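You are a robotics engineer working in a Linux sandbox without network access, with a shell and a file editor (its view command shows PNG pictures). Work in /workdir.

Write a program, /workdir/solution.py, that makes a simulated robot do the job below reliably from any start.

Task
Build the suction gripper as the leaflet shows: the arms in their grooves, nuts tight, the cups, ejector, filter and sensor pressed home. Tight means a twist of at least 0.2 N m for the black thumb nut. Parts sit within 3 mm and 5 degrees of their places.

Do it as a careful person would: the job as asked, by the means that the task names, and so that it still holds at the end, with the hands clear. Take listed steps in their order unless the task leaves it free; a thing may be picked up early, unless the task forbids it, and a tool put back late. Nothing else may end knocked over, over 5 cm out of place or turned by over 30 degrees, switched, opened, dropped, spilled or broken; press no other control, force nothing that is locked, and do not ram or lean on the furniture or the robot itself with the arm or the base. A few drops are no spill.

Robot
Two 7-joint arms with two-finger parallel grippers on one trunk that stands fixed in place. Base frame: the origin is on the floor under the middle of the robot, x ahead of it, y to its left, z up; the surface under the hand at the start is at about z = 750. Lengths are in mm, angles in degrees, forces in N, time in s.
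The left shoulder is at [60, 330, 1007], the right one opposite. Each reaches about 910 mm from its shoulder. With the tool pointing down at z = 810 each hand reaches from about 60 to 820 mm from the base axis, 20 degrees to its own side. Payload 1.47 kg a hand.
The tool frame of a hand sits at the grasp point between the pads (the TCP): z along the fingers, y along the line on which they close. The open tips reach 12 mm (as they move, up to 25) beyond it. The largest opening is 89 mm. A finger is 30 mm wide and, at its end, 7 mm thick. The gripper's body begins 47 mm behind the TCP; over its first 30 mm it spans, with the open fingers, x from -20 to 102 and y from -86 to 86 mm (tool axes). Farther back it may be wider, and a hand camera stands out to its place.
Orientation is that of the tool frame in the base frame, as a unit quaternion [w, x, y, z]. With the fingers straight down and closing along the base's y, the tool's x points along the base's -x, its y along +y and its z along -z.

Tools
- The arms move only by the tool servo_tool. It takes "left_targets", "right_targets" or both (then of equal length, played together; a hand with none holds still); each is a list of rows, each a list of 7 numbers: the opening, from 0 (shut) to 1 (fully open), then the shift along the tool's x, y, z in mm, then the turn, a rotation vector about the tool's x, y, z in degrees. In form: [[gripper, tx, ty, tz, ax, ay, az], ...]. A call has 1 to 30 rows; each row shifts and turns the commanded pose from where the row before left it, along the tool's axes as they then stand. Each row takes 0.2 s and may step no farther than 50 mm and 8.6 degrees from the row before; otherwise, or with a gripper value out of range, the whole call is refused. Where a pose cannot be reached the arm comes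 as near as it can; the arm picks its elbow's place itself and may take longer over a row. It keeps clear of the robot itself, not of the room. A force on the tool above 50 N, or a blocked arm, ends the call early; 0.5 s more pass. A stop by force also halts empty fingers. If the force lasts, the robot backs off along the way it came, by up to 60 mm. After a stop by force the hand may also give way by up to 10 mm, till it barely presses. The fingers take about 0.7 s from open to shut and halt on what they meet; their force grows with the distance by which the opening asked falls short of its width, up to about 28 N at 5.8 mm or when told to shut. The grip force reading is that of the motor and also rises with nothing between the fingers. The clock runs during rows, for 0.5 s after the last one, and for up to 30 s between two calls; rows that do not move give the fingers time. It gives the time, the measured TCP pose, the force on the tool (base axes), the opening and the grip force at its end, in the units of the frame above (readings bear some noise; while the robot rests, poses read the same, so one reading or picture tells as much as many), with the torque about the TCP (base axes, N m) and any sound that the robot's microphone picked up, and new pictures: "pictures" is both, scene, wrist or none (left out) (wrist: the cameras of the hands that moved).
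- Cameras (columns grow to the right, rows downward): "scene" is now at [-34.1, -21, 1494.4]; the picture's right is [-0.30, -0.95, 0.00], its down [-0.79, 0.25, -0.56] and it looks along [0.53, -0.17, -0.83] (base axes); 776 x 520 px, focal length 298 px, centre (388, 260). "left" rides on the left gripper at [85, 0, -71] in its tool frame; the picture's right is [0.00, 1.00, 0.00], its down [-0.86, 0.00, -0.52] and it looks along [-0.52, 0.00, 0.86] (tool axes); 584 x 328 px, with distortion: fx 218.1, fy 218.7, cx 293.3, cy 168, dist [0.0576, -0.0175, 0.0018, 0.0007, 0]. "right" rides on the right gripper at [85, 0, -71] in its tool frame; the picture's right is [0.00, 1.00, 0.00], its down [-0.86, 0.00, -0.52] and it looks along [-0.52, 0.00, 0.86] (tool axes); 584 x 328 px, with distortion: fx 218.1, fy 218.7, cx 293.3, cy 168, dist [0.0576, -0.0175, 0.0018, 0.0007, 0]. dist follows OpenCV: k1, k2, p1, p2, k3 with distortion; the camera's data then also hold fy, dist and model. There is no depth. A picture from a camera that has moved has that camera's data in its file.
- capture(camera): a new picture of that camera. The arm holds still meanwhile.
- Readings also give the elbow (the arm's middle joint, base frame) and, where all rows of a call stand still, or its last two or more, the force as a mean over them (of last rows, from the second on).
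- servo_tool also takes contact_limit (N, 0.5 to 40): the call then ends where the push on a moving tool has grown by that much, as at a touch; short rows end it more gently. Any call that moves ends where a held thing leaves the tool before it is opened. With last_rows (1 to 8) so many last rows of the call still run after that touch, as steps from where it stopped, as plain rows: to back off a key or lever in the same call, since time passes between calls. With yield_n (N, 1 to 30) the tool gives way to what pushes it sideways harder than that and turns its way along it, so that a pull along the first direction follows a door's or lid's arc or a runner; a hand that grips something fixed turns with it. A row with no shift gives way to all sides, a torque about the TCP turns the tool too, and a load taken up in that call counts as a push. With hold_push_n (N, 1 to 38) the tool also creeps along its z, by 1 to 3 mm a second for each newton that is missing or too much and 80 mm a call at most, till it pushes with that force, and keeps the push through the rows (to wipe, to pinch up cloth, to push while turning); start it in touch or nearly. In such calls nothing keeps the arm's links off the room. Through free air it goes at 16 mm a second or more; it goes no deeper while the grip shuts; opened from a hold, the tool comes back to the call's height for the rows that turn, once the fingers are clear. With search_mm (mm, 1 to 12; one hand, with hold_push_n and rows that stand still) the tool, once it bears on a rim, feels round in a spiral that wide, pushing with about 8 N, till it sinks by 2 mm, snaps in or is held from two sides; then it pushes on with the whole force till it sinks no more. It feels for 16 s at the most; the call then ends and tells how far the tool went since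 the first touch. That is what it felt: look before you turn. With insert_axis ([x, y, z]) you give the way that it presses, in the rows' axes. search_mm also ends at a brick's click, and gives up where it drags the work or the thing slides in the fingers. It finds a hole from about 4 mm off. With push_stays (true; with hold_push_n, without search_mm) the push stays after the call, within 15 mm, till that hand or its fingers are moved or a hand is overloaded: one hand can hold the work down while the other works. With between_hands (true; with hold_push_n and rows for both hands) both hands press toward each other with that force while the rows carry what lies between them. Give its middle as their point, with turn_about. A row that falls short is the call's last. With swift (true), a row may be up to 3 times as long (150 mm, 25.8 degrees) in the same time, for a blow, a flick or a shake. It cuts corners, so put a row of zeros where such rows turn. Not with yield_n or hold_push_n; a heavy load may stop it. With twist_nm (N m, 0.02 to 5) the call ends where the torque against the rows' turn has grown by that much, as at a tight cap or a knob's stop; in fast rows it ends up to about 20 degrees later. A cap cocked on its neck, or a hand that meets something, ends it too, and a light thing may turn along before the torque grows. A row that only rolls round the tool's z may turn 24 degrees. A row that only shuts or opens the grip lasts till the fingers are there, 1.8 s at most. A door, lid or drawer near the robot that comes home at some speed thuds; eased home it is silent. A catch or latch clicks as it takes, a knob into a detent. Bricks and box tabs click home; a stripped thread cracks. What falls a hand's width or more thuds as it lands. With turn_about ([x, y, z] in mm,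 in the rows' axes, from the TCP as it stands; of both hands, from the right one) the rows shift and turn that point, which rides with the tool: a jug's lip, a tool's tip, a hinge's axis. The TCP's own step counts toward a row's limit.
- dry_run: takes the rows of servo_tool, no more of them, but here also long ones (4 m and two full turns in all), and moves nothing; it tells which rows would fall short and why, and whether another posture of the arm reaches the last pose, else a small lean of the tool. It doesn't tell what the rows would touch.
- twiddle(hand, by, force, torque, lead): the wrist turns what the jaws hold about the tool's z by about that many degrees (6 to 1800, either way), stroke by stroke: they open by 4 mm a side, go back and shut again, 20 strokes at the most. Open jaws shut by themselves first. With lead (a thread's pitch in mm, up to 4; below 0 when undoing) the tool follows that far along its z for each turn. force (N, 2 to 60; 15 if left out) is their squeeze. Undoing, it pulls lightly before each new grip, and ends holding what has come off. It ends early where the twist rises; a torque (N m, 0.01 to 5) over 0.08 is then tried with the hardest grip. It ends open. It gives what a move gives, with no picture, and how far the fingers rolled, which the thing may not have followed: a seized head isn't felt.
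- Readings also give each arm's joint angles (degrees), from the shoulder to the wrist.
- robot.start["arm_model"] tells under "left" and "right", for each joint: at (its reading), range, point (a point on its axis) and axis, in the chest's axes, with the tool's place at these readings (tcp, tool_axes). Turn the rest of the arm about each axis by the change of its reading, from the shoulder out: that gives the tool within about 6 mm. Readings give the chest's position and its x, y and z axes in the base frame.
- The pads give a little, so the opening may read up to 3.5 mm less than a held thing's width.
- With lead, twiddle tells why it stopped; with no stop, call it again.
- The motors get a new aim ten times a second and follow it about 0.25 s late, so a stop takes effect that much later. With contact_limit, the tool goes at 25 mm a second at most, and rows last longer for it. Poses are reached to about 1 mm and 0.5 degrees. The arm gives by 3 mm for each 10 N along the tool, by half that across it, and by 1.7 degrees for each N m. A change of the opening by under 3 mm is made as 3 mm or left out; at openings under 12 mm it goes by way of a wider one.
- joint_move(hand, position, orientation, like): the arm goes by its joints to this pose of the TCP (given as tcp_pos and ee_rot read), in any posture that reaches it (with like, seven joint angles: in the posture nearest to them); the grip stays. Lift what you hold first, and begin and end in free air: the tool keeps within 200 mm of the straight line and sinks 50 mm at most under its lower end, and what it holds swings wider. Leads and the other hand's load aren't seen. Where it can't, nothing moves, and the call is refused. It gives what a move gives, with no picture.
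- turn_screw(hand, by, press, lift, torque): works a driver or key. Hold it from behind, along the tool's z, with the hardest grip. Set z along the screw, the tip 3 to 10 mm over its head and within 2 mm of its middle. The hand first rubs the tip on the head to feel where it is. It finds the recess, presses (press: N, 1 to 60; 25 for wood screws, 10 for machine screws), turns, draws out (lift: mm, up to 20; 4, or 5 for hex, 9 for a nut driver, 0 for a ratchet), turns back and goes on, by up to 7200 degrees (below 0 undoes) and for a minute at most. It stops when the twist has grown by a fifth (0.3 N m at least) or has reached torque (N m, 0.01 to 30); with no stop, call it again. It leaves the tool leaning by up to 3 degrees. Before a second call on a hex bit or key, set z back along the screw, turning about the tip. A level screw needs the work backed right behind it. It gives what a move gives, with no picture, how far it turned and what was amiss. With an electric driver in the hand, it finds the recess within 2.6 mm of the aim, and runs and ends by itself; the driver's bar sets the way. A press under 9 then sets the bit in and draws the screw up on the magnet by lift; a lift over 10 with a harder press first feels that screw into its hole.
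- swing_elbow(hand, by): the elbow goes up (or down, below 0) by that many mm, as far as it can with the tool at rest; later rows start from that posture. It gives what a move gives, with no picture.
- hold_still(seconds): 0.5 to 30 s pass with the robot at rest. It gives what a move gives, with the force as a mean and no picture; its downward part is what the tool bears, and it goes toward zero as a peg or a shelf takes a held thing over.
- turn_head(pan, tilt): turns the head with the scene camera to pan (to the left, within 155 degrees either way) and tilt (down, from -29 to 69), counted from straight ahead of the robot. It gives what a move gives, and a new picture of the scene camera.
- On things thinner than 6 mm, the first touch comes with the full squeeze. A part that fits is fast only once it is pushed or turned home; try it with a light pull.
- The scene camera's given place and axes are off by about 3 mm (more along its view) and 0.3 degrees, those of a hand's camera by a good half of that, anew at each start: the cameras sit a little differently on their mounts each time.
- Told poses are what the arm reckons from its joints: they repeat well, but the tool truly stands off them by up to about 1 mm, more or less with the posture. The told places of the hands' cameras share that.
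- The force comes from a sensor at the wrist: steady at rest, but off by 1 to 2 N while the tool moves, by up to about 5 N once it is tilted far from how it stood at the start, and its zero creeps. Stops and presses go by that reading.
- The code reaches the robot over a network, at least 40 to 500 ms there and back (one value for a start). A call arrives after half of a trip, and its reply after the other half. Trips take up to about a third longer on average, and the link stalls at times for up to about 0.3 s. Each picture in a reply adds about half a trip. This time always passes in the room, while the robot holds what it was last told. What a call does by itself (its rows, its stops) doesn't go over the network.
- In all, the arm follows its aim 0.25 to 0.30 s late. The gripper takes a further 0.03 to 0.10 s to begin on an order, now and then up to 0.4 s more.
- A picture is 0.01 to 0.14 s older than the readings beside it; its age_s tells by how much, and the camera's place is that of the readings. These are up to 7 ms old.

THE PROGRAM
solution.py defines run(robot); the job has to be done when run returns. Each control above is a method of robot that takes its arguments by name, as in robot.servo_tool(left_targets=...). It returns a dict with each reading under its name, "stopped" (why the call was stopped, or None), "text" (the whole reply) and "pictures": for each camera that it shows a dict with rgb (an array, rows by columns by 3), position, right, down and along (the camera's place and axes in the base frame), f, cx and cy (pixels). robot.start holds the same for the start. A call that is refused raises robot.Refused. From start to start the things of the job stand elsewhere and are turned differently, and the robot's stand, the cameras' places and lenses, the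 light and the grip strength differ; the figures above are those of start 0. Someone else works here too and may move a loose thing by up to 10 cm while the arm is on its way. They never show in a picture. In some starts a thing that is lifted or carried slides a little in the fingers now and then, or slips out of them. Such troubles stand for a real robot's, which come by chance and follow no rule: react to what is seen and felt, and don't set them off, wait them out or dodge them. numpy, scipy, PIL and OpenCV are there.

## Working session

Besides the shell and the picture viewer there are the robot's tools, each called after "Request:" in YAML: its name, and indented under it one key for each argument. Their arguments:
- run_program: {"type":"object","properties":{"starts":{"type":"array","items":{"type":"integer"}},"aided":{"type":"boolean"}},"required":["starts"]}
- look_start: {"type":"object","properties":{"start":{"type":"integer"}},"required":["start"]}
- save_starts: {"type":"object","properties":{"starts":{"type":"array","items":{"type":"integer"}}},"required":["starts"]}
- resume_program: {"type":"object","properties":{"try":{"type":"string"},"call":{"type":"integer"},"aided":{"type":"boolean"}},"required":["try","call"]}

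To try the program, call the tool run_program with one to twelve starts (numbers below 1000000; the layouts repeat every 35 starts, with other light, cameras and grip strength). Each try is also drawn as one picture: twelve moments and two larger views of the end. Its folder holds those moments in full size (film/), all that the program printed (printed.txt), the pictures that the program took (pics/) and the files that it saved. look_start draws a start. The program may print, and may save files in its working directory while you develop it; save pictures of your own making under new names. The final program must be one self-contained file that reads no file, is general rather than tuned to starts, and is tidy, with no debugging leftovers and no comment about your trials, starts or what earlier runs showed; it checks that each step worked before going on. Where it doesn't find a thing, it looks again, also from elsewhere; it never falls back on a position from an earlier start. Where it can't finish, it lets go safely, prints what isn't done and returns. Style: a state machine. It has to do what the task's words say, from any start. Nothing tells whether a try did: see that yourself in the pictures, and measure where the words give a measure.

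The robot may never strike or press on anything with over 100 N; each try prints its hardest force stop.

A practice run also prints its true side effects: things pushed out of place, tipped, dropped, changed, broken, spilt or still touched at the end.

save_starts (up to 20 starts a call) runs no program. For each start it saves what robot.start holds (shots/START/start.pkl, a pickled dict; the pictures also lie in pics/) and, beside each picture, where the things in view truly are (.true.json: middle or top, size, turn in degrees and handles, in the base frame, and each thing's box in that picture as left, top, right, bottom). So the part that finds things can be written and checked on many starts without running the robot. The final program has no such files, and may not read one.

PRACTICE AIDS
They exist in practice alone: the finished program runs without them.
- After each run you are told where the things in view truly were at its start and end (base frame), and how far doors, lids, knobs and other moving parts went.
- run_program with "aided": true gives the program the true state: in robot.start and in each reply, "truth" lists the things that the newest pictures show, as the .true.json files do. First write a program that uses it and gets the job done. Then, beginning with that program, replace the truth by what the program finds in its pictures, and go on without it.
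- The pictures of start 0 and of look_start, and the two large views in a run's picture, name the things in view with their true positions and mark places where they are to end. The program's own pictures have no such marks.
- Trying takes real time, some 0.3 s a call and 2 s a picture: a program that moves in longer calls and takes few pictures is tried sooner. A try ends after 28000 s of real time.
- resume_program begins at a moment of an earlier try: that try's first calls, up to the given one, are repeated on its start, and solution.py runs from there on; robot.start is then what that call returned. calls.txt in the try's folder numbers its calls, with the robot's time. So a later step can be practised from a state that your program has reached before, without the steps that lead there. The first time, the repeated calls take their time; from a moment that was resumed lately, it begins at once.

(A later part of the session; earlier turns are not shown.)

```bash
cd /workdir && cat src/a_geom.py src/b_models.py
```

```text
"""Builds the suction gripper of the leaflet with two arms, from pictures and touch.

The hand cameras find the kit's board, the gripper body and the loose parts by comparing their pictures
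with models of the things. A planner picks grasps, and sets a part down for a new grasp where it lies
badly. A state machine (class Job) takes the leaflet's steps in order and checks each one.
Lengths are in mm, angles in degrees, forces in N.
"""
import collections
import contextlib
import copy
import functools
import itertools
from dataclasses import dataclass, field

import cv2
import numpy as np
import scipy.linalg
from scipy.spatial.transform import Rotation

cv2.setNumThreads(1)

# ---------------------------------------------------------------- geometry

X, Y, Z = np.eye(3)


def vec(*values):
    return np.array(values, float)


def dot(a, b):
    return (np.asarray(a) * b).sum(-1)


def norm(v):
    return np.sqrt(dot(v, v))


def unit(v):
    return v / np.maximum(norm(v), 1e-9)[..., None]


def across(v, axis):
    """The part of v that is square to the unit vector axis."""
    return v - dot(v, axis)[..., None] * axis


def angle(a, b):
    return np.degrees(np.arccos(np.clip(dot(unit(a), unit(b)), -1, 1)))


def heading(degrees):
    a = np.radians(degrees)
    return np.stack([np.cos(a), np.sin(a), np.zeros_like(a)], -1)


def bearing(v):
    return np.degrees(np.arctan2(v[..., 1], v[..., 0]))


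def transposed(matrix):
    return np.swapaxes(matrix, -1, -2)


def turn(rotvec):
    """Rotation matrices of rotation vectors."""
    flat = Rotation.from_rotvec(np.radians(rotvec).reshape(-1, 3)).as_matrix()
    return flat.reshape(np.shape(rotvec)[:-1] + (3, 3))


def turn_of(matrix):
    return Rotation.from_matrix(matrix).as_rotvec(degrees=True)


def spin(axis, degrees):
    """Rotation matrices about the axis with this index."""
    c, s = np.cos(np.radians(degrees)), np.sin(np.radians(degrees))
    i, j = (axis + 1) % 3, (axis + 2) % 3
    matrix = np.zeros(np.shape(degrees) + (3, 3))
    matrix[..., axis, axis] = 1
    matrix[..., i, i], matrix[..., j, j], matrix[..., i, j], matrix[..., j, i] = c, c, -s, s
    return matrix


def turn_between(a, b):
    """The smallest rotation that takes direction a to direction b."""
    return turn(unit(np.cross(a, b + vec(1e-7, 2e-7, 0))) * angle(a, b)[..., None])


def grid(*lines):
    """All combinations of values from the lines, one in each row."""
    return np.stack(np.meshgrid(*lines, indexing='ij'), -1).reshape(-1, len(lines)).astype(float)


class Pose:
    """One placement or an array of them; pose @ pose chains, pose(points) carries points."""

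    def __init__(self, rot=np.eye(3), pos=(0, 0, 0)):
        rot, pos = np.asarray(rot, float), np.asarray(pos, float)
        shape = np.broadcast_shapes(rot.shape[:-2], pos.shape[:-1])
        self.rot, self.pos = np.broadcast_to(rot, shape + (3, 3)), np.broadcast_to(pos, shape + (3,))

    @staticmethod
    def stack(poses):
        return Pose(np.concatenate([p.rot.reshape(-1, 3, 3) for p in poses]),
                    np.concatenate([p.pos.reshape(-1, 3) for p in poses]))

    def __len__(self):
        return len(self.pos.reshape(-1, 3))

    def __getitem__(self, index):
        return Pose(self.rot[index], self.pos[index])

    def __matmul__(self, other):
        return Pose(self.rot @ other.rot, (self.rot @ other.pos[..., None])[..., 0] + self.pos)

    def __call__(self, points):
        points = np.asarray(points)
        return points @ transposed(self.rot) + (self.pos if points.ndim == 1 else self.pos[..., None, :])

    def inverse(self):
        back = np.linalg.inv(self.rot)
        return Pose(back, -(back @ self.pos[..., None])[..., 0])

    def shifted(self, by):
        return Pose(self.rot, self.pos + by)

    def turned(self, rot, about):
        return Pose(rot, about) @ self.shifted(-about)

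    @property
    def axis(self):
        return self.rot[..., 2]


class Solid:
    """Boxes (x0, x1, y0, y1, z0, z1, material) and upright cones (x, y, z0, z1, r0, r1, material)."""

    def __init__(self, boxes=(), cones=(), spacing=2.0):
        self.boxes = np.array(boxes, float).reshape(-1, 7)
        self.cones = np.array(cones, float).reshape(-1, 7)
        self.material = np.r_[self.boxes[:, 6], self.cones[:, 6]].astype(np.uint8)
        x, y, z0, z1, r0, r1 = self.cones[:, :6].T
        r = np.maximum(r0, r1)
        self.bounds = np.r_[self.boxes[:, :6], np.c_[x - r, x + r, y - r, y + r, z0, z1]].reshape(-1, 3, 2)
        self.corners = np.stack([self.bounds[:, (0, 1, 2), pick]
                                 for pick in itertools.product((0, 1), repeat=3)], 1)
        self.low, self.high = self.bounds[..., 0].min(0), self.bounds[..., 1].max(0)
        self.middle = (self.low + self.high) / 2
        self.spacing = spacing

    def hull(self, margin=0.0):
        """Corners of the box round the whole solid."""
        return grid(*zip(self.low - margin, self.high + margin))

    def _steps(self, length, spacing=None):
        count = max(1, int(length / (spacing or self.spacing) + 0.37))
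        return (np.arange(count) + 0.5) / count

    def _sharp_edges(self):
        points, tangents = [], []
        for bounds in self.bounds[:len(self.boxes)]:
            for a, j, k in itertools.product(range(3), (0, 1), (0, 1)):
                length = bounds[a, 1] - bounds[a, 0]
                if length >= 1:
                    line = np.tile(np.roll([0, bounds[a - 2, j], bounds[a - 1, k]], a), (len(self._steps(length)), 1))
                    line[:, a] = bounds[a, 0] + length * self._steps(length)
                    points.append(line)
                    tangents.append(np.tile(np.eye(3)[a], (len(line), 1)))
        for x, y, z0, z1, r0, r1, _ in self.cones:
            for z, r in ((z1, r1), (z0, r0))[:1 if z1 - z0 < 0.5 else 2]:
                out = heading(360 * self._steps(max(2 * np.pi * r, 12 * self.spacing)))
                points.append(vec(x, y, z) + r * out)
                tangents.append(np.cross(Z, out))
        flanks = [(*c[:6], s) for c in self.cones if c[3] - c[2] > 1 for s in self._steps(c[3] - c[2])]
        return np.vstack(points), np.vstack(tangents), np.array(flanks).reshape(-1, 7)

    def edges(self, eye):
        """Points and tangents of all edges, and of the cones' outlines as seen from eye."""
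        points, tangents, flanks = self._sharp_edges
        x, y, z0, z1, r0, r1, share = flanks.T
        slope = (r1 - r0) / (z1 - z0)
        to_eye = np.c_[eye[0] - x, eye[1] - y]
        cosine = (r0 + slope * (eye[2] - z0)) / np.maximum(norm(to_eye), 1e-6)
        half = np.degrees(np.arccos(np.clip(cosine, -1, 1)))
        points, tangents = [points], [tangents]
        for side in (-1, 1):
            out = heading(bearing(to_eye) + side * half)
            line = np.c_[x, y, z0 + share * (z1 - z0)] + out * (r0 + share * (r1 - r0))[:, None]
            points.append(line[abs(cosine) < 1])
            tangents.append(unit(Z + out * slope[:, None])[abs(cosine) < 1])
        return np.vstack(points), np.vstack(tangents)

    @functools.lru_cache(maxsize=200)
    def skin(self, spacing):
        """Points spread over all faces."""
        points = []
        for bounds in self.bounds[:len(self.boxes)]:
            lines = [np.linspace(low, high, int(np.ceil((high - low) / spacing)) + 1) for low, high in bounds]
            points += [grid(*[bounds[b] if b == a else lines[b] for b in range(3)]) for a in range(3)]
        for x, y, z0, z1, r0, r1, _ in self.cones:
            count = int(np.ceil(np.hypot(z1 - z0, r1 - r0) / spacing)) + 1
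            rings = list(zip(np.linspace(z0, z1, count), np.linspace(r0, r1, count)))
            rings += [(z, r) for z, rim in ((z0, r0), (z1, r1)) for r in np.arange(0, rim, spacing)]
            for z, r in rings:
                count = 4 * int(np.ceil(np.pi * r / 2 / spacing)) or 1
                points.append(vec(x, y, z) + r * heading(np.arange(count) * 360 / count))
        return np.vstack(points).astype(np.float32)

    def cast(self, pose, eye, rays, pieces=None):
        """How far along each ray from eye the solid at each pose is met (inf if never), and on which face.
        Each piece has three face numbers."""
        back = pose.inverse()
        start = np.moveaxis(back(eye).astype(np.float32)[..., None], -2, 0)
        step = np.moveaxis(back.rot.astype(np.float32) @ rays.T.astype(np.float32), -2, 0) + np.float32(1e-9)
        depth = np.full(step.shape[1:], np.inf, np.float32)
        faces = np.zeros(depth.shape, np.uint8)
        with np.errstate(all='ignore'):
            for i in range(len(self.material)) if pieces is None else pieces:
                if i < len(self.boxes):
                    reach, met, face = self._meet_box(self.bounds[i].tolist(), start, step)
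                else:
                    reach, met, face = self._meet_cone(self.cones[i - len(self.boxes)].tolist(), start, step)
                met &= (reach > 0) & (reach < depth)
                np.copyto(depth, reach, where=met)
                np.copyto(faces, face + np.uint8(3 * i), where=met)
        return depth, faces

    @staticmethod
    def _meet_box(bounds, start, step):
        ends = [((low - s) / d, (high - s) / d) for (low, high), s, d in zip(bounds, start, step)]
        entries = [np.minimum(*pair) for pair in ends]
        near = functools.reduce(np.maximum, entries)
        far = functools.reduce(np.minimum, [np.maximum(*pair) for pair in ends])
        return near, near <= far, (near > entries[0]) * np.uint8(1) + (near == entries[2])

    @staticmethod
    def _meet_cone(cone, start, step):
        x, y, z0, z1, r0, r1, _ = cone
        (ox, oy, oz), (dx, dy, dz) = (start[0] - x, start[1] - y, start[2]), step
        slope = (r1 - r0) / (z1 - z0)
        radius = r0 + slope * (oz - z0)
        flat, toward, off = dx * dx + dy * dy, ox * dx + oy * dy, ox * ox + oy * oy
        a, b = flat - slope * slope * dz * dz, toward - slope * radius * dz
        flank = (-b - np.sqrt(b * b - a * (off - radius * radius))) / a
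        on_flank = abs(oz - (z0 + z1) / 2 + flank * dz) <= (z1 - z0) / 2
        above = (oz > (z0 + z1) / 2).astype(np.float32)
        cap = (z0 + above * (z1 - z0) - oz) / dz
        on_cap = (cap * (cap * flat + 2 * toward) <= (r0 + above * (r1 - r0)) ** 2 - off) & ((oz > z1) | (oz < z0))
        return np.where(on_cap, cap, flank), on_cap | on_flank, on_cap


def lathe(profile, x=0.0, y=0.0):
    """Cones of a turned shape from rows (z0, z1, r0, r1, material)."""
    return [(x, y, *row) for row in profile]


def mirrored(boxes):
    """The boxes together with their mirror images across y = 0."""
    return list(boxes) + [(x0, x1, -y1, -y0, *rest) for x0, x1, y0, y1, *rest in boxes]


# ---------------------------------------------------------------- the things

(OTHER, TABLE, BOARD, SILVER, STEEL, BRASS, BLACK, PLATE, BLOCK, BLUE, ORANGE, RED, GREEN, WHITE, YELLOW,
 FINGER, PAPER, CLOTH, HOLE, GREY) = range(20)

# The board and the body have their origins under the body's middle, on the board's top.
TABLE_TOP, BOARD_THICKNESS = 750.0, 8.0
STUDS = (112.0, -112.0, 0.0)
PORTS = ((26.0, 56.0), (-26.0, 56.0), (0.0, -56.0))
SOCKETS = (-200.0, -262.0, -324.0)
PANEL = (-188.8, 129.0, -370.0, 370.0, -BOARD_THICKNESS, 0.0, BOARD)
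RESTS = [(15 + side * half - 4, 15 + side * half + 4, y - 15, y + 15, 0, 8, GREY)
         for y, half in ((196, 54), (258, 35), (320, 54)) for side in (-1, 1)]
BLOCKS = [(-100, -80, y - 10, y + 10, 0, 12, GREY) for y in SOCKETS]
KIT_BOARD = Solid(
    [PANEL, (-183, -164.7, -75, 75, 0, 0.2, YELLOW), *RESTS, *BLOCKS,
     *[(-94.6, -85.4, y - 4.6, y + 4.6, 12, 12.1, HOLE) for y in SOCKETS]],
    [(x, y, 0, 8, 2.9, 2.9, GREY) for x in (15, 80) for y in SOCKETS], spacing=4)
BODY = Solid(
    [(-65, 65, -90, 90, 0, 12, PLATE), (-60, -52, -40, 40, 12, 12.2, YELLOW),
     (-19.2, 19.2, -135, 135, 41, 67, SILVER),
     (19.2, 41.7, 41.3, 70.6, 43.5, 66.8, BLOCK), (-41.7, -19.2, 41.3, 70.6, 43.5, 66.8, BLOCK),
     *[(-19.2, 19.2, y + side - 2, y + side + 2, 67, 72, SILVER) for y in STUDS for side in (-14, 14)]],
    [(0, 0, 12, 32, 28, 28, SILVER), (0, 0, 32, 41, 38, 38, SILVER),
     *[(0, y, 67, 94, 2.8, 2.8, STEEL) for y in STUDS],
     *[(x, y, 66.8, 77.4, 7.9, 7.9, BRASS) for x, y in PORTS],
     *[(x, y, 77.4, 77.5, 4.2, 4.2, HOLE) for x, y in PORTS]], spacing=3)

# What stands round the board: the leaflet behind it, stacked cloth at its left, a heap of cloth at its right.
LEAFLET = Solid([(0, 6, -210, 210, 0, 308, PAPER)], spacing=6)
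LEAFLET_LEAN = Pose(spin(1, 30.8))
SURROUNDINGS = Solid(
    [(-470, 420, -800, 800, -9, -8, TABLE), (-199, 173, 403, 700, -8, 34, CLOTH), (-158, -80, -620, -428, -8, 30, CLOTH)],
    [cone for x, y, r in ((-58, -474, 77), (-8, -540, 85), (-80, -565, 70))
     for cone in lathe([(-8, 75, r, r, CLOTH), (75, 122, r, r - 30, CLOTH)], x, y)])


@dataclass(eq=False)
class Kind:
    """A kind of part. Its origin is the middle of its lower end, and z points up once it is mounted."""
    name: str
    count: int
    solid: Solid
    colour: int
    rests: tuple            # the tilts at which it can lie on a level surface
    tips: float             # how far above its lower end the fingertips should be to mount it
    lean: float             # a lean of the tool that starts to hinder mounting it
    reach: float = 0.0      # from an arm's middle to its nipples
    squashed: float = 0.0   # a cup's width in the grip

    @property
    def is_arm(self):
        return self.reach > 0

    @property
    def is_cup(self):
        return self.squashed > 0


def arm_kind(name, count, half, reach, colour):
    nipple = [(14, 18, 7.4, 7.4, BRASS), (18, 36, 6.1, 6.1, STEEL), (36, 45, 3.4, 3.4, STEEL)]
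    cones = lathe(nipple, reach) + lathe(nipple, -reach) + lathe([(14, 14.1, 3.5, 3.5, HOLE)])
    return Kind(name, count, Solid([(-half, half, -10, 10, 0, 14, colour)], cones), colour, (0, 90), 6.5, 15, reach)


def turned(*profile):
    return Solid(cones=lathe(profile), spacing=1.5)


STEM = (0, 10, 4, 4, STEEL)
LONG_ARM = arm_kind('long arm', 2, 90, 78, SILVER)
SHORT_ARM = arm_kind('short arm', 1, 62, 50, BLACK)
NUT = Kind('thumb nut', 3, turned((0, 8, 6.5, 6.5, BLACK), (8, 19, 13.3, 13.3, BLACK), (19, 19.1, 3, 3, HOLE)),
           BLACK, (0, 50, 90, 180), 7, 17)
BLUE_CUP = Kind('blue cup', 4, turned((0, 12, 7.6, 7.6, BLUE), (12, 16, 7.6, 13, BLUE), (16, 19.3, 13, 8, BLUE),
                                      (19.3, 23, 8, 13, BLUE), (23, 27, 13, 8, BLUE), (27, 32, 8, 15, BLUE)),
                BLUE, (0, 71, 83, 180), 13, 11, squashed=20)
ORANGE_CUP = Kind('orange cup', 2, turned((0, 12, 8, 8, ORANGE), (12, 18, 8, 9.2, ORANGE), (18, 25, 9.2, 18, ORANGE)),
                  ORANGE, (0, 68, 180), 12, 11, squashed=24)
EJECTOR = Kind('ejector', 1, turned(STEM, (10, 30, 9, 9, RED), (30, 46, 7.5, 7.5, RED)), RED, (0, 90, 180), 14, 20)
FILTER = Kind('filter', 1, turned(STEM, (10, 15, 10.6, 10.6, GREY), (15, 39, 10.2, 10.2, WHITE), (39, 43, 11, 11, WHITE)),
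              WHITE, (0, 89, 180), 14, 20)
SENSOR = Kind('sensor', 1, turned(STEM, (10, 15.5, 7, 7, STEEL), (15.5, 34, 12, 12, GREEN)), GREEN, (0, 90, 180), 15, 20)
FITTINGS = (EJECTOR, FILTER, SENSOR)
KINDS = (BLUE_CUP, ORANGE_CUP, EJECTOR, SENSOR, LONG_ARM, SHORT_ARM, NUT, FILTER)

# The gripper, in the tool's frame.
FULL_OPENING = 88.8
CAMERA_MOUNT = Pose(np.array([Y, (-0.8554, 0, -0.5180), (-0.5180, 0, 0.8554)]).T, (85, 0, -70.8))
PALM = Solid([(-28, 28, -53, 53, -75, -47, FINGER), (-38, 38, -53, 53, -150, -75, FINGER),
              (-60, -33, -16, 16, -121, -82, FINGER), (38, 110, -15, 15, -100, -67, FINGER),
              (-38, 38, -38, 38, -195, -150, FINGER)])


def fingertip(width):
    """How far the fingers reach beyond the TCP at this opening."""
    return np.sqrt(55 ** 2 - (width / 2 - 9) ** 2) - 29.8


def fingers(width):
    """The fingers as the hand's camera sees them."""
    y, tip = width / 2, fingertip(width) - 2.45
    return Solid(mirrored([(-14.4, 13.2, y, y + 1.05, tip - 38, tip + 0.7, FINGER),
                           (-16.7, 15.5, y + 1.05, y + 7.2, tip - 39, tip, FINGER),
                           (-8.9, 7.7, y + 7.2, y + 14, tip - 50, tip - 9.3, FINGER)]), spacing=1.5)


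@functools.lru_cache(maxsize=None)
def jaws(width):
    """The room that the fingers and their links take up."""
    y, tip = width / 2, fingertip(width)
    knuckle = vec(*[np.interp(width, (0, 22, 45, 89), line) for line in ((52, 62.5, 72.5, 87), (-38, -42, -50, -70))])
    corners = np.linspace(vec(y + 19, tip - 38), knuckle, 5)
    links = [(-9, 9, y, out, -75, z, FINGER) for out, z in zip(corners[1:, 0], corners[:-1, 1])]
    return Solid(mirrored([(-16, 16, y, y + 7.2, tip - 39, tip, FINGER),
                           (-9, 9, y + 7.2, y + 14, tip - 50, tip - 11, FINGER), *links]))
```

```bash
cd /workdir && cat src/e_world.py
```

```text
# ---------------------------------------------------------------- the world as it is known

class Relief:
    """The heights of things over the table, in square cells."""
    CELL, CORNER, SHAPE = 2.0, vec(100, -1000), (520, 1000)

    def __init__(self, heights):
        self.heights = heights

    @classmethod
    def level(cls, height):
        return cls(np.full(cls.SHAPE, height, np.float32))

    def cells(self, points):
        rows, columns = (np.clip(((points[..., i] - self.CORNER[i]) / self.CELL).astype(np.int32), 0, self.SHAPE[i] - 1)
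                         for i in (0, 1))
        return rows * self.SHAPE[1] + columns

    def plus(self, things):
        heights = self.heights.copy()
        for solid, pose in things:
            points = pose(solid.skin(1.4))
            np.maximum.at(heights.ravel(), self.cells(points), points[:, 2].astype(np.float32))
        return Relief(heights)

    def widened(self, by):
        size = 2 * round(abs(by) / self.CELL) + 1
        shape = cv2.getStructuringElement(cv2.MORPH_ELLIPSE if size < 22 else cv2.MORPH_RECT, (size, size))
        return Relief((cv2.dilate if by > 0 else cv2.erode)(self.heights, shape))

    def gaps(self, points):
        """How far each point is above the relief."""
        return points[..., 2] - self.heights.ravel()[self.cells(points)]


class Chart:
    """What several views show on level planes, in the cells of a frame, and where shapes fit it."""
    CELL = 4.0

    def __init__(self, patches, frame, xs, ys):
        self.patches, self.frame, self.corner = patches, frame, vec(xs[0], ys[0])
        xs, ys = np.arange(*xs, self.CELL), np.arange(*ys, self.CELL)
        self.points = grid(xs, ys, [0]).reshape(len(xs), len(ys), 3)

    def layer(self, height, image_of):
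        total, weight = np.zeros(self.points.shape[:2]), np.full(self.points.shape[:2], 0.15)
        for patch in self.patches:
            pixels, depths = patch.view.project(self.frame(self.points + height * Z))
            seen = patch.view.frames(pixels) & (depths > 20) & (patch.look_up(patch.nearest, pixels) > depths - 25)
            worth = seen * (300 / np.maximum(depths, 200)) ** 2
            total += worth * patch.view.sample(image_of(patch), (pixels - patch.low) / patch.step)
            weight += worth
        return (total / weight).astype(np.float32)

    def evidence(self, height, material):
        return self.layer(height, lambda patch: patch.evidence(material))

    def places(self, shapes, yaws, apart=20):
        """Yields (score, pose) for the best places of a figure, the best first. shapes pairs layers with the
        rectangles (x0, x1, y0, y1, weight) that should lie on them."""
        best, turned = np.full(self.points.shape[:2], -np.inf), np.zeros(self.points.shape[:2])
        half = max(np.hypot(np.abs(box[:2]).max(), np.abs(box[2:4]).max()) for _, boxes in shapes for box in boxes)
        line = np.arange(-(half // self.CELL), half // self.CELL + 1) * self.CELL
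        for yaw in yaws:
            x, y, _ = (grid(line, line, [0]) @ spin(2, yaw)).T
            score = 0
            for layer, boxes in shapes:
                masks = [(x >= x0) & (x <= x1) & (y >= y0) & (y <= y1) for x0, x1, y0, y1, _ in boxes]
                kernel = sum(mask * box[4] / max(mask.sum(), 1) for mask, box in zip(masks, boxes))
                score = score + cv2.filter2D(layer, -1, kernel.reshape(len(line), -1), borderType=cv2.BORDER_CONSTANT)
            turned[score > best] = yaw
            best = np.maximum(best, score)
        while True:
            cell = np.unravel_index(best.argmax(), best.shape)
            yield best[cell], self.frame @ Pose(spin(2, turned[cell]), self.points[cell])
            best[norm(self.points - self.points[cell]) < apart] = -np.inf


@dataclass(eq=False)
class Part:
    """A part whose place is known, with the views that have shown it there."""
    kind: Kind
    pose: Pose
    views: list = field(default_factory=list)
    slot: object = None
    stays_free: bool = False

    @property
    def middle(self):
        return self.pose(self.kind.solid.middle)

    @property
    def thing(self):
        return self.kind.solid, self.pose


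@dataclass(eq=False)
class Slot:
    """A place for a part on the body, or on the arm in another slot."""
    name: str
    kind: Kind
    seat: Pose
    entry: float            # how far above its seat the part first meets the stud, nipple or port
    slack: float            # how far above its seat it comes to rest unless it is pressed or turned
    carrier: object = None
    part: Part = None
    place: Pose = None      # where the part was seen, in the body's frame
    tried: bool = False     # whether a part has been brought to it
    fast: bool = False      # whether the part has been felt or heard to be home
    done: bool = False


def leaflet_slots():
    """The slots in the order in which the leaflet fills them."""
    sides = ('left', 'right', 'middle')
    arms = [Slot(f'{side} arm', kind, Pose(pos=(0, y, 67)), 27, 0)
            for side, kind, y in zip(sides, (LONG_ARM, LONG_ARM, SHORT_ARM), STUDS)]
    nuts = [Slot(f'{side} nut', NUT, Pose(pos=(0, y, 81)), 13, 5.3) for side, y in zip(sides, STUDS)]
    cups = [Slot(f'{end} cup of the {arm.name}', kind, Pose(pos=(sign * arm.kind.reach, 0, 35.7)), 9.3, 7.5, arm)
            for arm, kind in zip(arms, (BLUE_CUP, BLUE_CUP, ORANGE_CUP)) for end, sign in (('far', 1), ('near', -1))]
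    fittings = [Slot(kind.name, kind, Pose(pos=(x, y, 67.4)), 10, 4.4) for kind, (x, y) in zip(FITTINGS, PORTS)]
    return arms + nuts + cups + fittings


def tumbled(kind, guesses):
    """Poses from rows of the part's middle, yaw, pitch and roll."""
    rot = spin(2, guesses[..., 3]) @ spin(1, guesses[..., 4]) @ spin(0, guesses[..., 5])
    return Pose(rot, guesses[..., :3] - rot @ kind.solid.middle)


def guess_of(kind, pose):
    middle = pose(kind.solid.middle)
    if kind.is_arm:
        return np.r_[middle, Rotation.from_matrix(np.array(pose.rot)).as_euler('ZYX', degrees=True)]
    return np.r_[middle, bearing(pose.axis), angle(pose.axis, Z), 0]


def at_rest(kind, guesses):
    """The guesses, each turned to the nearest way in which the part can lie on a level surface."""
    free, level = (5, 4) if kind.is_arm else (4, 5)
    rests = np.r_[kind.rests, np.negative(kind.rests)]
    guesses = guesses.copy()
    guesses[:, free] = rests[abs(guesses[:, free, None] - rests).argmin(1)]
    guesses[:, level] = 0
    return guesses


def bulk_of(kind):
    """The middle of what has the part's own colour."""
    return kind.solid.bounds[kind.solid.material == kind.colour].mean((0, 2))


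def all_ways(kind, place):
    """Guesses for the ways in which a part may lie with its bulk at a place."""
    if kind.is_arm:
        ways = grid([bearing(place.rot[:, 0])], [0], (0, 0, 0, 20, -20, 40, -40, 55, -55, 90, -90, 90, -90))
    else:
        ways = np.r_[grid([0, 90, 180], [0, 180], [0]), grid(np.arange(0, 360, 60), [30], [0]),
                     grid(np.arange(0, 360, 24), [rest for rest in kind.rests if 0 < rest < 180], [0])]
    guesses = np.c_[np.tile(place.pos, (len(ways), 1)), ways]
    guesses[:, :3] += tumbled(kind, guesses).rot @ (kind.solid.middle - bulk_of(kind))
    return guesses


def evolve(scores_of, guesses, scale, rounds, tidy=None):
    """The best row that is bred from the guesses. Each round keeps some rows and gives each a brood, shifted and
    turned at random by so much."""
    random = np.random.default_rng(0)
    best, scores = guesses, np.zeros(len(guesses))
    for keep, brood, shift, twist in rounds:
        best = best[np.argsort(-scores, kind='stable')[:keep]]
        rows = np.repeat(best, brood, 0)
        child = np.arange(len(rows)) % brood > 0
        noise = random.normal(size=rows.shape) * (random.random(rows.shape) < 0.65)
        rows += noise * scale * np.repeat((shift, twist), 3) * child[:, None]
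        if tidy:
            tidy(rows, child[:, None] & (random.random((len(rows), 2)) < (0.45, 0.65)))
        scores = scores_of(rows).reshape(len(best), brood)
        best, scores = rows.reshape(len(best), brood, 6)[np.arange(len(best)), scores.argmax(1)], scores.max(1)
    return best[scores.argmax()]


def quality_of(witnesses, pose):
    """The mean evidence for a pose: about 2 where a part is there, under 0.5 where it isn't."""
    evidence, area = np.sum([witness.judge(pose) for witness in witnesses], 0)
    return evidence / max(area, 150)


class World:
    """Where the board, the body and the parts are, as the pictures have shown."""
    WIDE = ((48, 7, 5.0, 10), (16, 18, 4.0, 10), (9, 26, 2.8, 7), (5, 40, 2.0, 5), (3, 50, 1.3, 3.5),
            (2, 60, 0.8, 2.2), (1, 80, 0.5, 1.4), (1, 80, 0.3, 1.0))
    NARROW = ((999, 1, 0, 0), (12, 16, 3, 3), (6, 24, 2, 2), (3, 36, 1.2, 1.2), (2, 40, 0.7, 0.7), (1, 60, 0.4, 0.4), (1, 60, 0.2, 0.2))
    SHADES = 0.5, 1.0       # by how much the log brightness of a part may sink under the hand
    WORK_AREA = (-420, 270), (-540, 540)
    OUTLINED = 0.45                     # the share of its edges that shows a part to be there
    THERE, STILL_THERE = 0.6, 0.3       # the qualities that show a part somewhere, and where it is expected

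    def __init__(self):
        self.board = self.body = self.leaflet = self.floor = None
        self.bench = self.firm_bench = Relief.level(TABLE_TOP + 130)
        self.body_lost = False
        self.parts, self.slots = [], leaflet_slots()
        self.sockets = [Slot('socket', None, Pose(pos=(-90, y, 3)), 9, 0) for y in SOCKETS]

    def seat(self, slot):
        if slot in self.sockets:
            return self.board @ slot.seat
        if slot.carrier:
            return self.body @ (slot.carrier.place if slot.carrier.part else slot.carrier.seat) @ slot.seat
        return self.body @ slot.seat

    def mounted(self):
        return [slot for slot in self.slots if slot.part]

    def loose(self, kind=None):
        return [part for part in self.parts if part.slot not in self.slots and kind in (None, part.kind)]

    def missing(self, kind):
        return kind.count - sum(part.kind is kind for part in self.parts)

    def put(self, part, pose, slot=None):
        """Notes that a part is at this pose now, in a slot or in none."""
        if part.slot and part.slot is not slot:
            part.slot.part, part.slot.fast, part.slot.done = None, False, False
        part.pose, part.slot = pose, slot
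        if slot:
            slot.part, slot.place = part, self.body.inverse() @ pose

    def forget(self, part):
        self.put(part, part.pose)
        self.parts.remove(part)

    def move_body(self, pose):
        self.body = pose
        for slot in self.mounted():
            slot.part.pose = pose @ slot.place

    def things(self, without=()):
        """The known things as (solid, pose); without names parts, or the solids of the board or the body."""
        fixed = [(SURROUNDINGS, self.board), (KIT_BOARD, self.board), (LEAFLET, self.leaflet), (BODY, self.body)]
        return ([thing for thing in fixed if thing[1] is not None and thing[0] not in without]
                + [part.thing for part in self.parts if part not in without])

    def relief(self, without=(), firm=False):
        return (self.firm_bench if firm else self.bench).plus(self.things([SURROUNDINGS, KIT_BOARD, LEAFLET, *without]))

    @staticmethod
    def bareness(patch):
        """1 where the table's blue shows, -1 elsewhere."""
        return np.clip((patch.features[2] - patch.features[1] - 0.2) * 10, -1, 1)

    def find_board(self, views):
        """Looks for the board as a rectangle with bare table round it."""
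        chart = Chart([Patch(view, [], step=2) for view in views], Pose(pos=(0, 0, TABLE_TOP + BOARD_THICKNESS)),
                      (200, 1000), (-750, 750))
        x0, x1, y0, y1 = PANEL[:4]
        rims = [(x0, x0 + 20, y0, y1, -1), (x0 - 20, x0, y0, y1, 1), (x1 - 20, x1, y0, y1, -1), (x1, x1 + 20, y0, y1, 1),
                (x0, x1, y0, y0 + 20, -1), (x0, x1, y0 - 20, y0, 1), (x0, x1, y1 - 20, y1, -1), (x0, x1, y1, y1 + 20, 1)]
        score, pose = next(chart.places([(chart.layer(0, self.bareness), rims)], np.arange(-20, 21, 2)))
        if score > 1.3:
            self.board = self.body = pose
        return score > 1.3

    def find_leaflet(self, views):
        """Looks behind the board for the leaflet's foot."""
        chart = Chart([Patch(view, self.things([LEAFLET]), step=2) for view in views], self.board, (130, 330), (-400, 400))
        foot = [(0, 16, -205, 205, -3), (-16, 0, -205, 205, 3), (0, 16, 215, 240, 1), (0, 16, -240, -215, 1),
                (0, 16, 180, 205, -1), (0, 16, -205, -180, -1)]
        _, pose = next(chart.places([(chart.layer(-BOARD_THICKNESS, self.bareness), foot)], np.arange(-10, 11)))
        fit = Fit([(LEAFLET, LEAFLET_LEAN)], pose.shifted(-BOARD_THICKNESS * Z), (4, 4, 0.01, 0.01, 0.01, 1), chart.patches)
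        self.leaflet = fit.solved().pose @ LEAFLET_LEAN

    def body_fit(self, views, shift, twist):
        arms = [slot for slot in self.mounted() if slot.kind.is_arm]
        rest = self.things([BODY] + [slot.part for slot in arms])
        level = Pose(self.board.rot @ spin(2, bearing(self.board.rot.T @ self.body.rot[:, 0])),
                     vec(*self.body.pos[:2], self.board.pos[2]))
        return Fit([(BODY, Pose())] + [(slot.kind.solid, slot.place) for slot in arms], level,
                   (shift, shift, 0.6, 0.1, 0.1, twist), [Patch(view, rest, step=2) for view in views])

    def follow_body(self, views):
        """Corrects the body's pose, if the views show it near there."""
        fit = self.body_fit(views, 2, 0.7).solved((7, 5, 3, 2, 2))
        if fit.support > 0.4:
            self.move_body(fit.pose)
        return fit.support > 0.4

    def follow_board(self, views):
        patches = [Patch(view, self.things([KIT_BOARD]), step=2) for view in views]
        self.board = Fit([(KIT_BOARD, Pose())], self.board, (1.2, 1.2, 0.3, 0.02, 0.02, 0.05), patches).solved().pose

    def follow_arm(self, slot, views):
        """Corrects how a mounted arm lies in its groove."""
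        patches = [Patch(view, self.things([slot.part]), step=2) for view in views]
        fit = Fit([(slot.kind.solid, Pose())], slot.part.pose, (0.4, 0.4, 0.2, 0.2, 0.15, 1), patches).solved()
        if fit.support > 0.4:
            self.put(slot.part, fit.pose, slot)

    def follow_part(self, slot, views):
        """Corrects the pose of the part in a slot; tells whether the views show it there."""
        part, seat = slot.part, self.seat(slot)
        self.put(part, seat, slot)
        heights = np.unique([0, slot.slack, slot.entry / 2, slot.entry])
        if slot.kind.is_arm:
            guesses, spread = grid([0], [0], np.r_[heights, 5], [0], (0, -5, 5), (0, -5, 5)), vec(0.6, 0.6, 1, 1, 1, 2)
        else:
            guesses, spread = grid([0], [0], heights, (0, -10, 10), (0, -10, 10), [0]), vec(0.5, 0.5, 3, 3, 3, 0.01)
        pose, quality = self.trace(part, views, Fit([(slot.kind.solid, Pose())], seat, spread), guesses)
        self.put(part, pose, slot)
        return quality > self.STILL_THERE

    def find_seated(self, slot, views):
        """Looks whether a part that has gone missing sits in this slot."""
        self.parts.append(Part(slot.kind, self.seat(slot)))
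        self.put(self.parts[-1], self.seat(slot), slot)
        if not self.follow_part(slot, views) or self.astray(slot):
            self.forget(slot.part)

    def misfit(self, slot):
        """How far the part in a slot is shifted and turned from its seat."""
        off = self.seat(slot).inverse() @ slot.part.pose
        return off.pos, norm(turn_of(off.rot)) if slot.kind.is_arm else angle(off.axis, Z)

    def sits_well(self, slot, most_shift, most_turn):
        shift, turned_by = self.misfit(slot)
        return norm(shift) < most_shift and turned_by < most_turn

    def astray(self, slot):
        """Whether the part lies so that it can't be on its stud or nipple, or in its port."""
        shift, turned_by = self.misfit(slot)
        return norm(across(shift, Z)) > 3 or turned_by > 14

    def find_body(self, views):
        """Looks for the body all over the board."""
        rest = self.things([BODY] + [slot.part for slot in self.mounted()])
        chart = Chart([Patch(view, rest, step=2) for view in views], self.board, (-300, 260), (-350, 350))
        shapes = [(chart.evidence(67, SILVER), [(-16, 16, -130, 130, 2)]),
                  (chart.evidence(12, PLATE), [(30, 62, -86, 86, 1), (-50, -30, -86, 86, 1)]),
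                  (chart.evidence(67, BLOCK), [(22, 40, 44, 68, 0.5), (-40, -22, 44, 68, 0.5)])]
        before = self.body
        self.move_body(next(chart.places(shapes, np.arange(-45, 46, 3)))[1])
        fit = self.body_fit(views, 5, 2).solved((5, 4, 3, 2))
        self.move_body(fit.pose if fit.support > 0.4 else before)
        return fit.support > 0.4

    def map_bench(self, views):
        """Finds the board, the body and the leaflet exactly, and how the cameras truly sit on the hands."""
        if not self.find_board(views):
            return False
        for view in views + views:
            view.balance(self.things())
        rest = self.things([KIT_BOARD])
        board = Fit([(KIT_BOARD, Pose())], self.board, (5, 5, 0.4, 0.03, 0.03, 1.5),
                    [Patch(view, rest, step=2) for view in views])
        self.board = board.solved((8, 6, 4, 3)).pose
        if not self.find_body(views):
            return False
        body = self.body_fit(views, 5, 2)
        cameras, jaw_fits = {}, []
        for hand in dict.fromkeys(view.hand for view in views):
            cameras[hand] = Fit([], CAMERA_MOUNT, (1.2, 1.2, 2.2, 0.2, 0.2, 0.2))
            patches = [Patch(view, self.things(), step=2, jaws_hide=False) for view in views if view.hand is hand]
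            jaw_fits.append(Fit([(fingers(patches[0].view.width), Pose())], Pose(), (0.2, 0.1, 0.2, 0.01, 0.01, 0.01),
                                patches[:3], carried=True))
        fit_edges([board, body, *jaw_fits], (8, 6, 4, 3, 2, 2), cameras)
        self.board, self.body = board.pose, body.pose
        self.find_leaflet(views)
        self.lay_out()
        return board.support > 0.35 and body.support > 0.35

    def lay_out(self):
        """Works out the heights of what parts can lie on, of all that stands still, and of that without the cloth's fringe."""
        table = Relief.level(self.board.pos[2] - BOARD_THICKNESS)
        self.floor = table.plus([(Solid([PANEL, *RESTS]), self.board)])
        cloths = table.plus([(Solid(SURROUNDINGS.boxes[1:], SURROUNDINGS.cones), self.board)])
        self.bench, self.firm_bench = (relief.plus([(KIT_BOARD, self.board), (LEAFLET, self.leaflet)])
                                       for relief in (cloths, cloths.widened(-18)))
        Solid.skin.cache_clear()

    def best_views(self, views, point, count):
        """The views that show a point largest and with least in its way."""
        worth = []
        for view in views:
            pixels, depths = view.project(point + grid((-9, 9), (-9, 9), (0, 9)))
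            seen = view.frames(pixels, 3) & (depths > 40)
            for solid, pose in (jaws(round(view.width)), view.tool), (BODY, self.body):
                seen &= solid.cast(pose, view.camera.pos, view.rays(pixels))[0] > depths - 15
            worth.append(seen.mean() ** 2 / depths.mean() ** 2 if seen.mean() > 0.4 else 0)
        return [views[i] for i in np.argsort(worth)[::-1][:count] if worth[i]]

    def witnesses(self, kind, poses, margin, views, part=None, shades=()):
        around, things = poses(kind.solid.hull(margin)).reshape(-1, 3), self.things([part])
        return [Witness(view, things, kind.solid, around, 2200 if kind.is_arm else 1100, shades) for view in views]

    def settle(self, kind, guesses, views, part=None, rounds=WIDE):
        """The pose near the guesses at which a loose part best accounts for the views, and its quality."""
        witnesses = self.witnesses(kind, tumbled(kind, guesses), 2 * rounds[0][2] + 2, views, part)
        underside = kind.solid.skin(5)
        on_top = guesses[:, 2].mean() > self.board.pos[2] + 42
        floor = self.relief([part]) if on_top else self.floor.plus([(Solid(BODY.boxes[:1]), self.body)])

        def gaps_of(rows):
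            return floor.gaps(tumbled(kind, rows)(underside)).min(-1)

        def tidy(rows, chosen):
            rested, dropped = chosen.T
            rows[rested] = at_rest(kind, rows[rested])
            rows[dropped, 2] -= gaps_of(rows[dropped])

        def scores_of(rows):
            total = sum(witness.judge(tumbled(kind, rows))[0] for witness in witnesses)
            askew = np.minimum(norm(at_rest(kind, rows) - rows) / 5, 1) ** 2
            gaps = gaps_of(rows)
            buried = np.maximum(-gaps - 1, 0) + np.maximum(-self.bench.gaps(rows[:, :3]), 0)
            return total - abs(total) * (0.03 * askew + 0.02 * np.log1p((gaps / 1.5) ** 2) + 0.02 * buried)

        scale = vec(1, 1, 0.7, 0.25, 0.2, 1.5) if kind.is_arm else vec(1, 1, 0.7, 1.3, 0.8, 0)
        pose = tumbled(kind, evolve(scores_of, guesses, scale, rounds, tidy))
        return pose, quality_of(witnesses, pose)

    def trace(self, part, views, fit, guesses):
        """Follows a part that is held or mounted by the moves of a fit, not far beyond the guesses for them, and
        only if the edges bear that out. Gives its pose and the pose's quality."""
        shape, things = fit.members[0][1], self.things([part])
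        low, high = guesses.min(0) - 2 * fit.spread, guesses.max(0) + 2 * fit.spread
        witnesses = self.witnesses(part.kind, fit.pose_after(guesses), 5, views, part, self.SHADES)
        area = sum(witness.judge(fit.pose)[1] for witness in witnesses)

        def scores_of(rows):
            total = sum(witness.judge(fit.pose_after(rows) @ shape)[0] for witness in witnesses)
            return total - 0.05 * area * np.log1p((rows / fit.spread) ** 2).sum(-1)

        row = evolve(scores_of, guesses, np.minimum(fit.spread, (1, 1, 1, 2, 2, 2)), self.NARROW,
                     lambda rows, _: np.clip(rows, low, high, out=rows))
        around = fit.pose_after(np.array([0 * row, row]))(part.kind.solid.hull(8)).reshape(-1, 3)
        fit.patches = [Patch(view, things, around) for view in views]
        moved = copy.copy(fit)
        moved.moved, moved.spread = row, np.maximum(fit.spread, abs(row) / 2)
        if moved.solved((2.5, 2, 2)).support > fit.solved((2.5, 2, 2)).support + 0.02 * norm(row / fit.spread) - 0.04:
            fit = moved
        return fit.pose, quality_of(witnesses, fit.pose @ shape)

    def outlined(self, part, views):
        """The fit of a part to the edges alone, which also show where it glares or mirrors."""
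        patches = [Patch(view, self.things([part]), part.pose(part.kind.solid.hull(8))) for view in views]
        return Fit([(part.kind.solid, Pose())], part.pose, (1, 1, 0.3, 1, 1, 1), patches, Pose(pos=part.middle)).solved()

    def refresh(self, part, view):
        """Corrects a loose part's pose from a close view, if that shows it near there."""
        kind = part.kind
        bulk = Pose(part.pose.rot, part.pose(bulk_of(kind)))
        known = np.tile(guess_of(kind, part.pose), (6, 1))
        pose, quality = self.settle(kind, np.r_[known, all_ways(kind, bulk)], [view], part)
        if quality < self.THERE:
            fit = self.outlined(part, [view])
            if fit.support > self.OUTLINED:
                self.put(part, fit.pose, part.slot)
            return fit.support > self.OUTLINED
        stayed = norm(pose(bulk_of(kind)) - bulk.pos) < 6 and part.views
        part.views = [view] + (part.views[:3] if stayed else [])
        if stayed:
            pose, _ = self.settle(kind, np.r_[known[:3], np.tile(guess_of(kind, pose), (3, 1))], part.views, part, self.WIDE[3:])
        self.put(part, pose, part.slot if norm(pose.pos - part.pose.pos) < 6 else None)
        return True

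    def weed(self, views):
        """Forgets the loose parts that the views show not to be at their places."""
        for part in self.loose():
            chosen = self.best_views(views, part.middle, 2)
            if (chosen and quality_of(self.witnesses(part.kind, part.pose, 2, chosen, part), part.pose) < -0.5
                    and self.outlined(part, chosen).support < self.OUTLINED):
                self.forget(part)

    def detect(self, views, height=10):
        """Looks in the views, at about this height over the board, for the parts whose places aren't known."""
        chart = Chart([Patch(view, self.things(), step=2) for view in views], self.board, *self.WORK_AREA)
        for kind in filter(self.missing, KINDS):
            if kind.is_arm:
                layer = np.maximum(chart.evidence(height - 6, kind.colour), chart.evidence(height + 7, kind.colour))
                half = kind.solid.high[0]
                figure = [(-half, half, -7, 7, 1), (-half, half, 18, 26, -0.15), (-half, half, -26, -18, -0.15)]
                places = chart.places([(layer, figure)], np.arange(0, 180, 4), apart=25)
            else:
                places = chart.places([(chart.evidence(height, kind.colour), [(-9, 9, -9, 9, 1)])], [0])
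            found = []
            for score, place in itertools.islice(places, self.missing(kind) + 14):
                if score < (0.1 if self.missing(kind) > 0 else 0.6):
                    break
                place = place.shifted((height + 2) * Z)
                taken = [norm(part.pose(part.kind.solid.skin(5)) - place.pos).min() for part in self.parts]
                chosen = self.best_views(views, place.pos, 4)
                if min(taken, default=99) < 9 or not chosen or self.bench.gaps(place.pos) < -12:
                    continue
                pose, quality = self.settle(kind, all_ways(kind, place), chosen)
                if quality > self.THERE:
                    found.append((quality, Part(kind, pose, chosen)))
                    self.parts.append(found[-1][1])
            for _, part in sorted(found, key=lambda pair: pair[0])[:max(0, -self.missing(kind))]:
                self.parts.remove(part)
```

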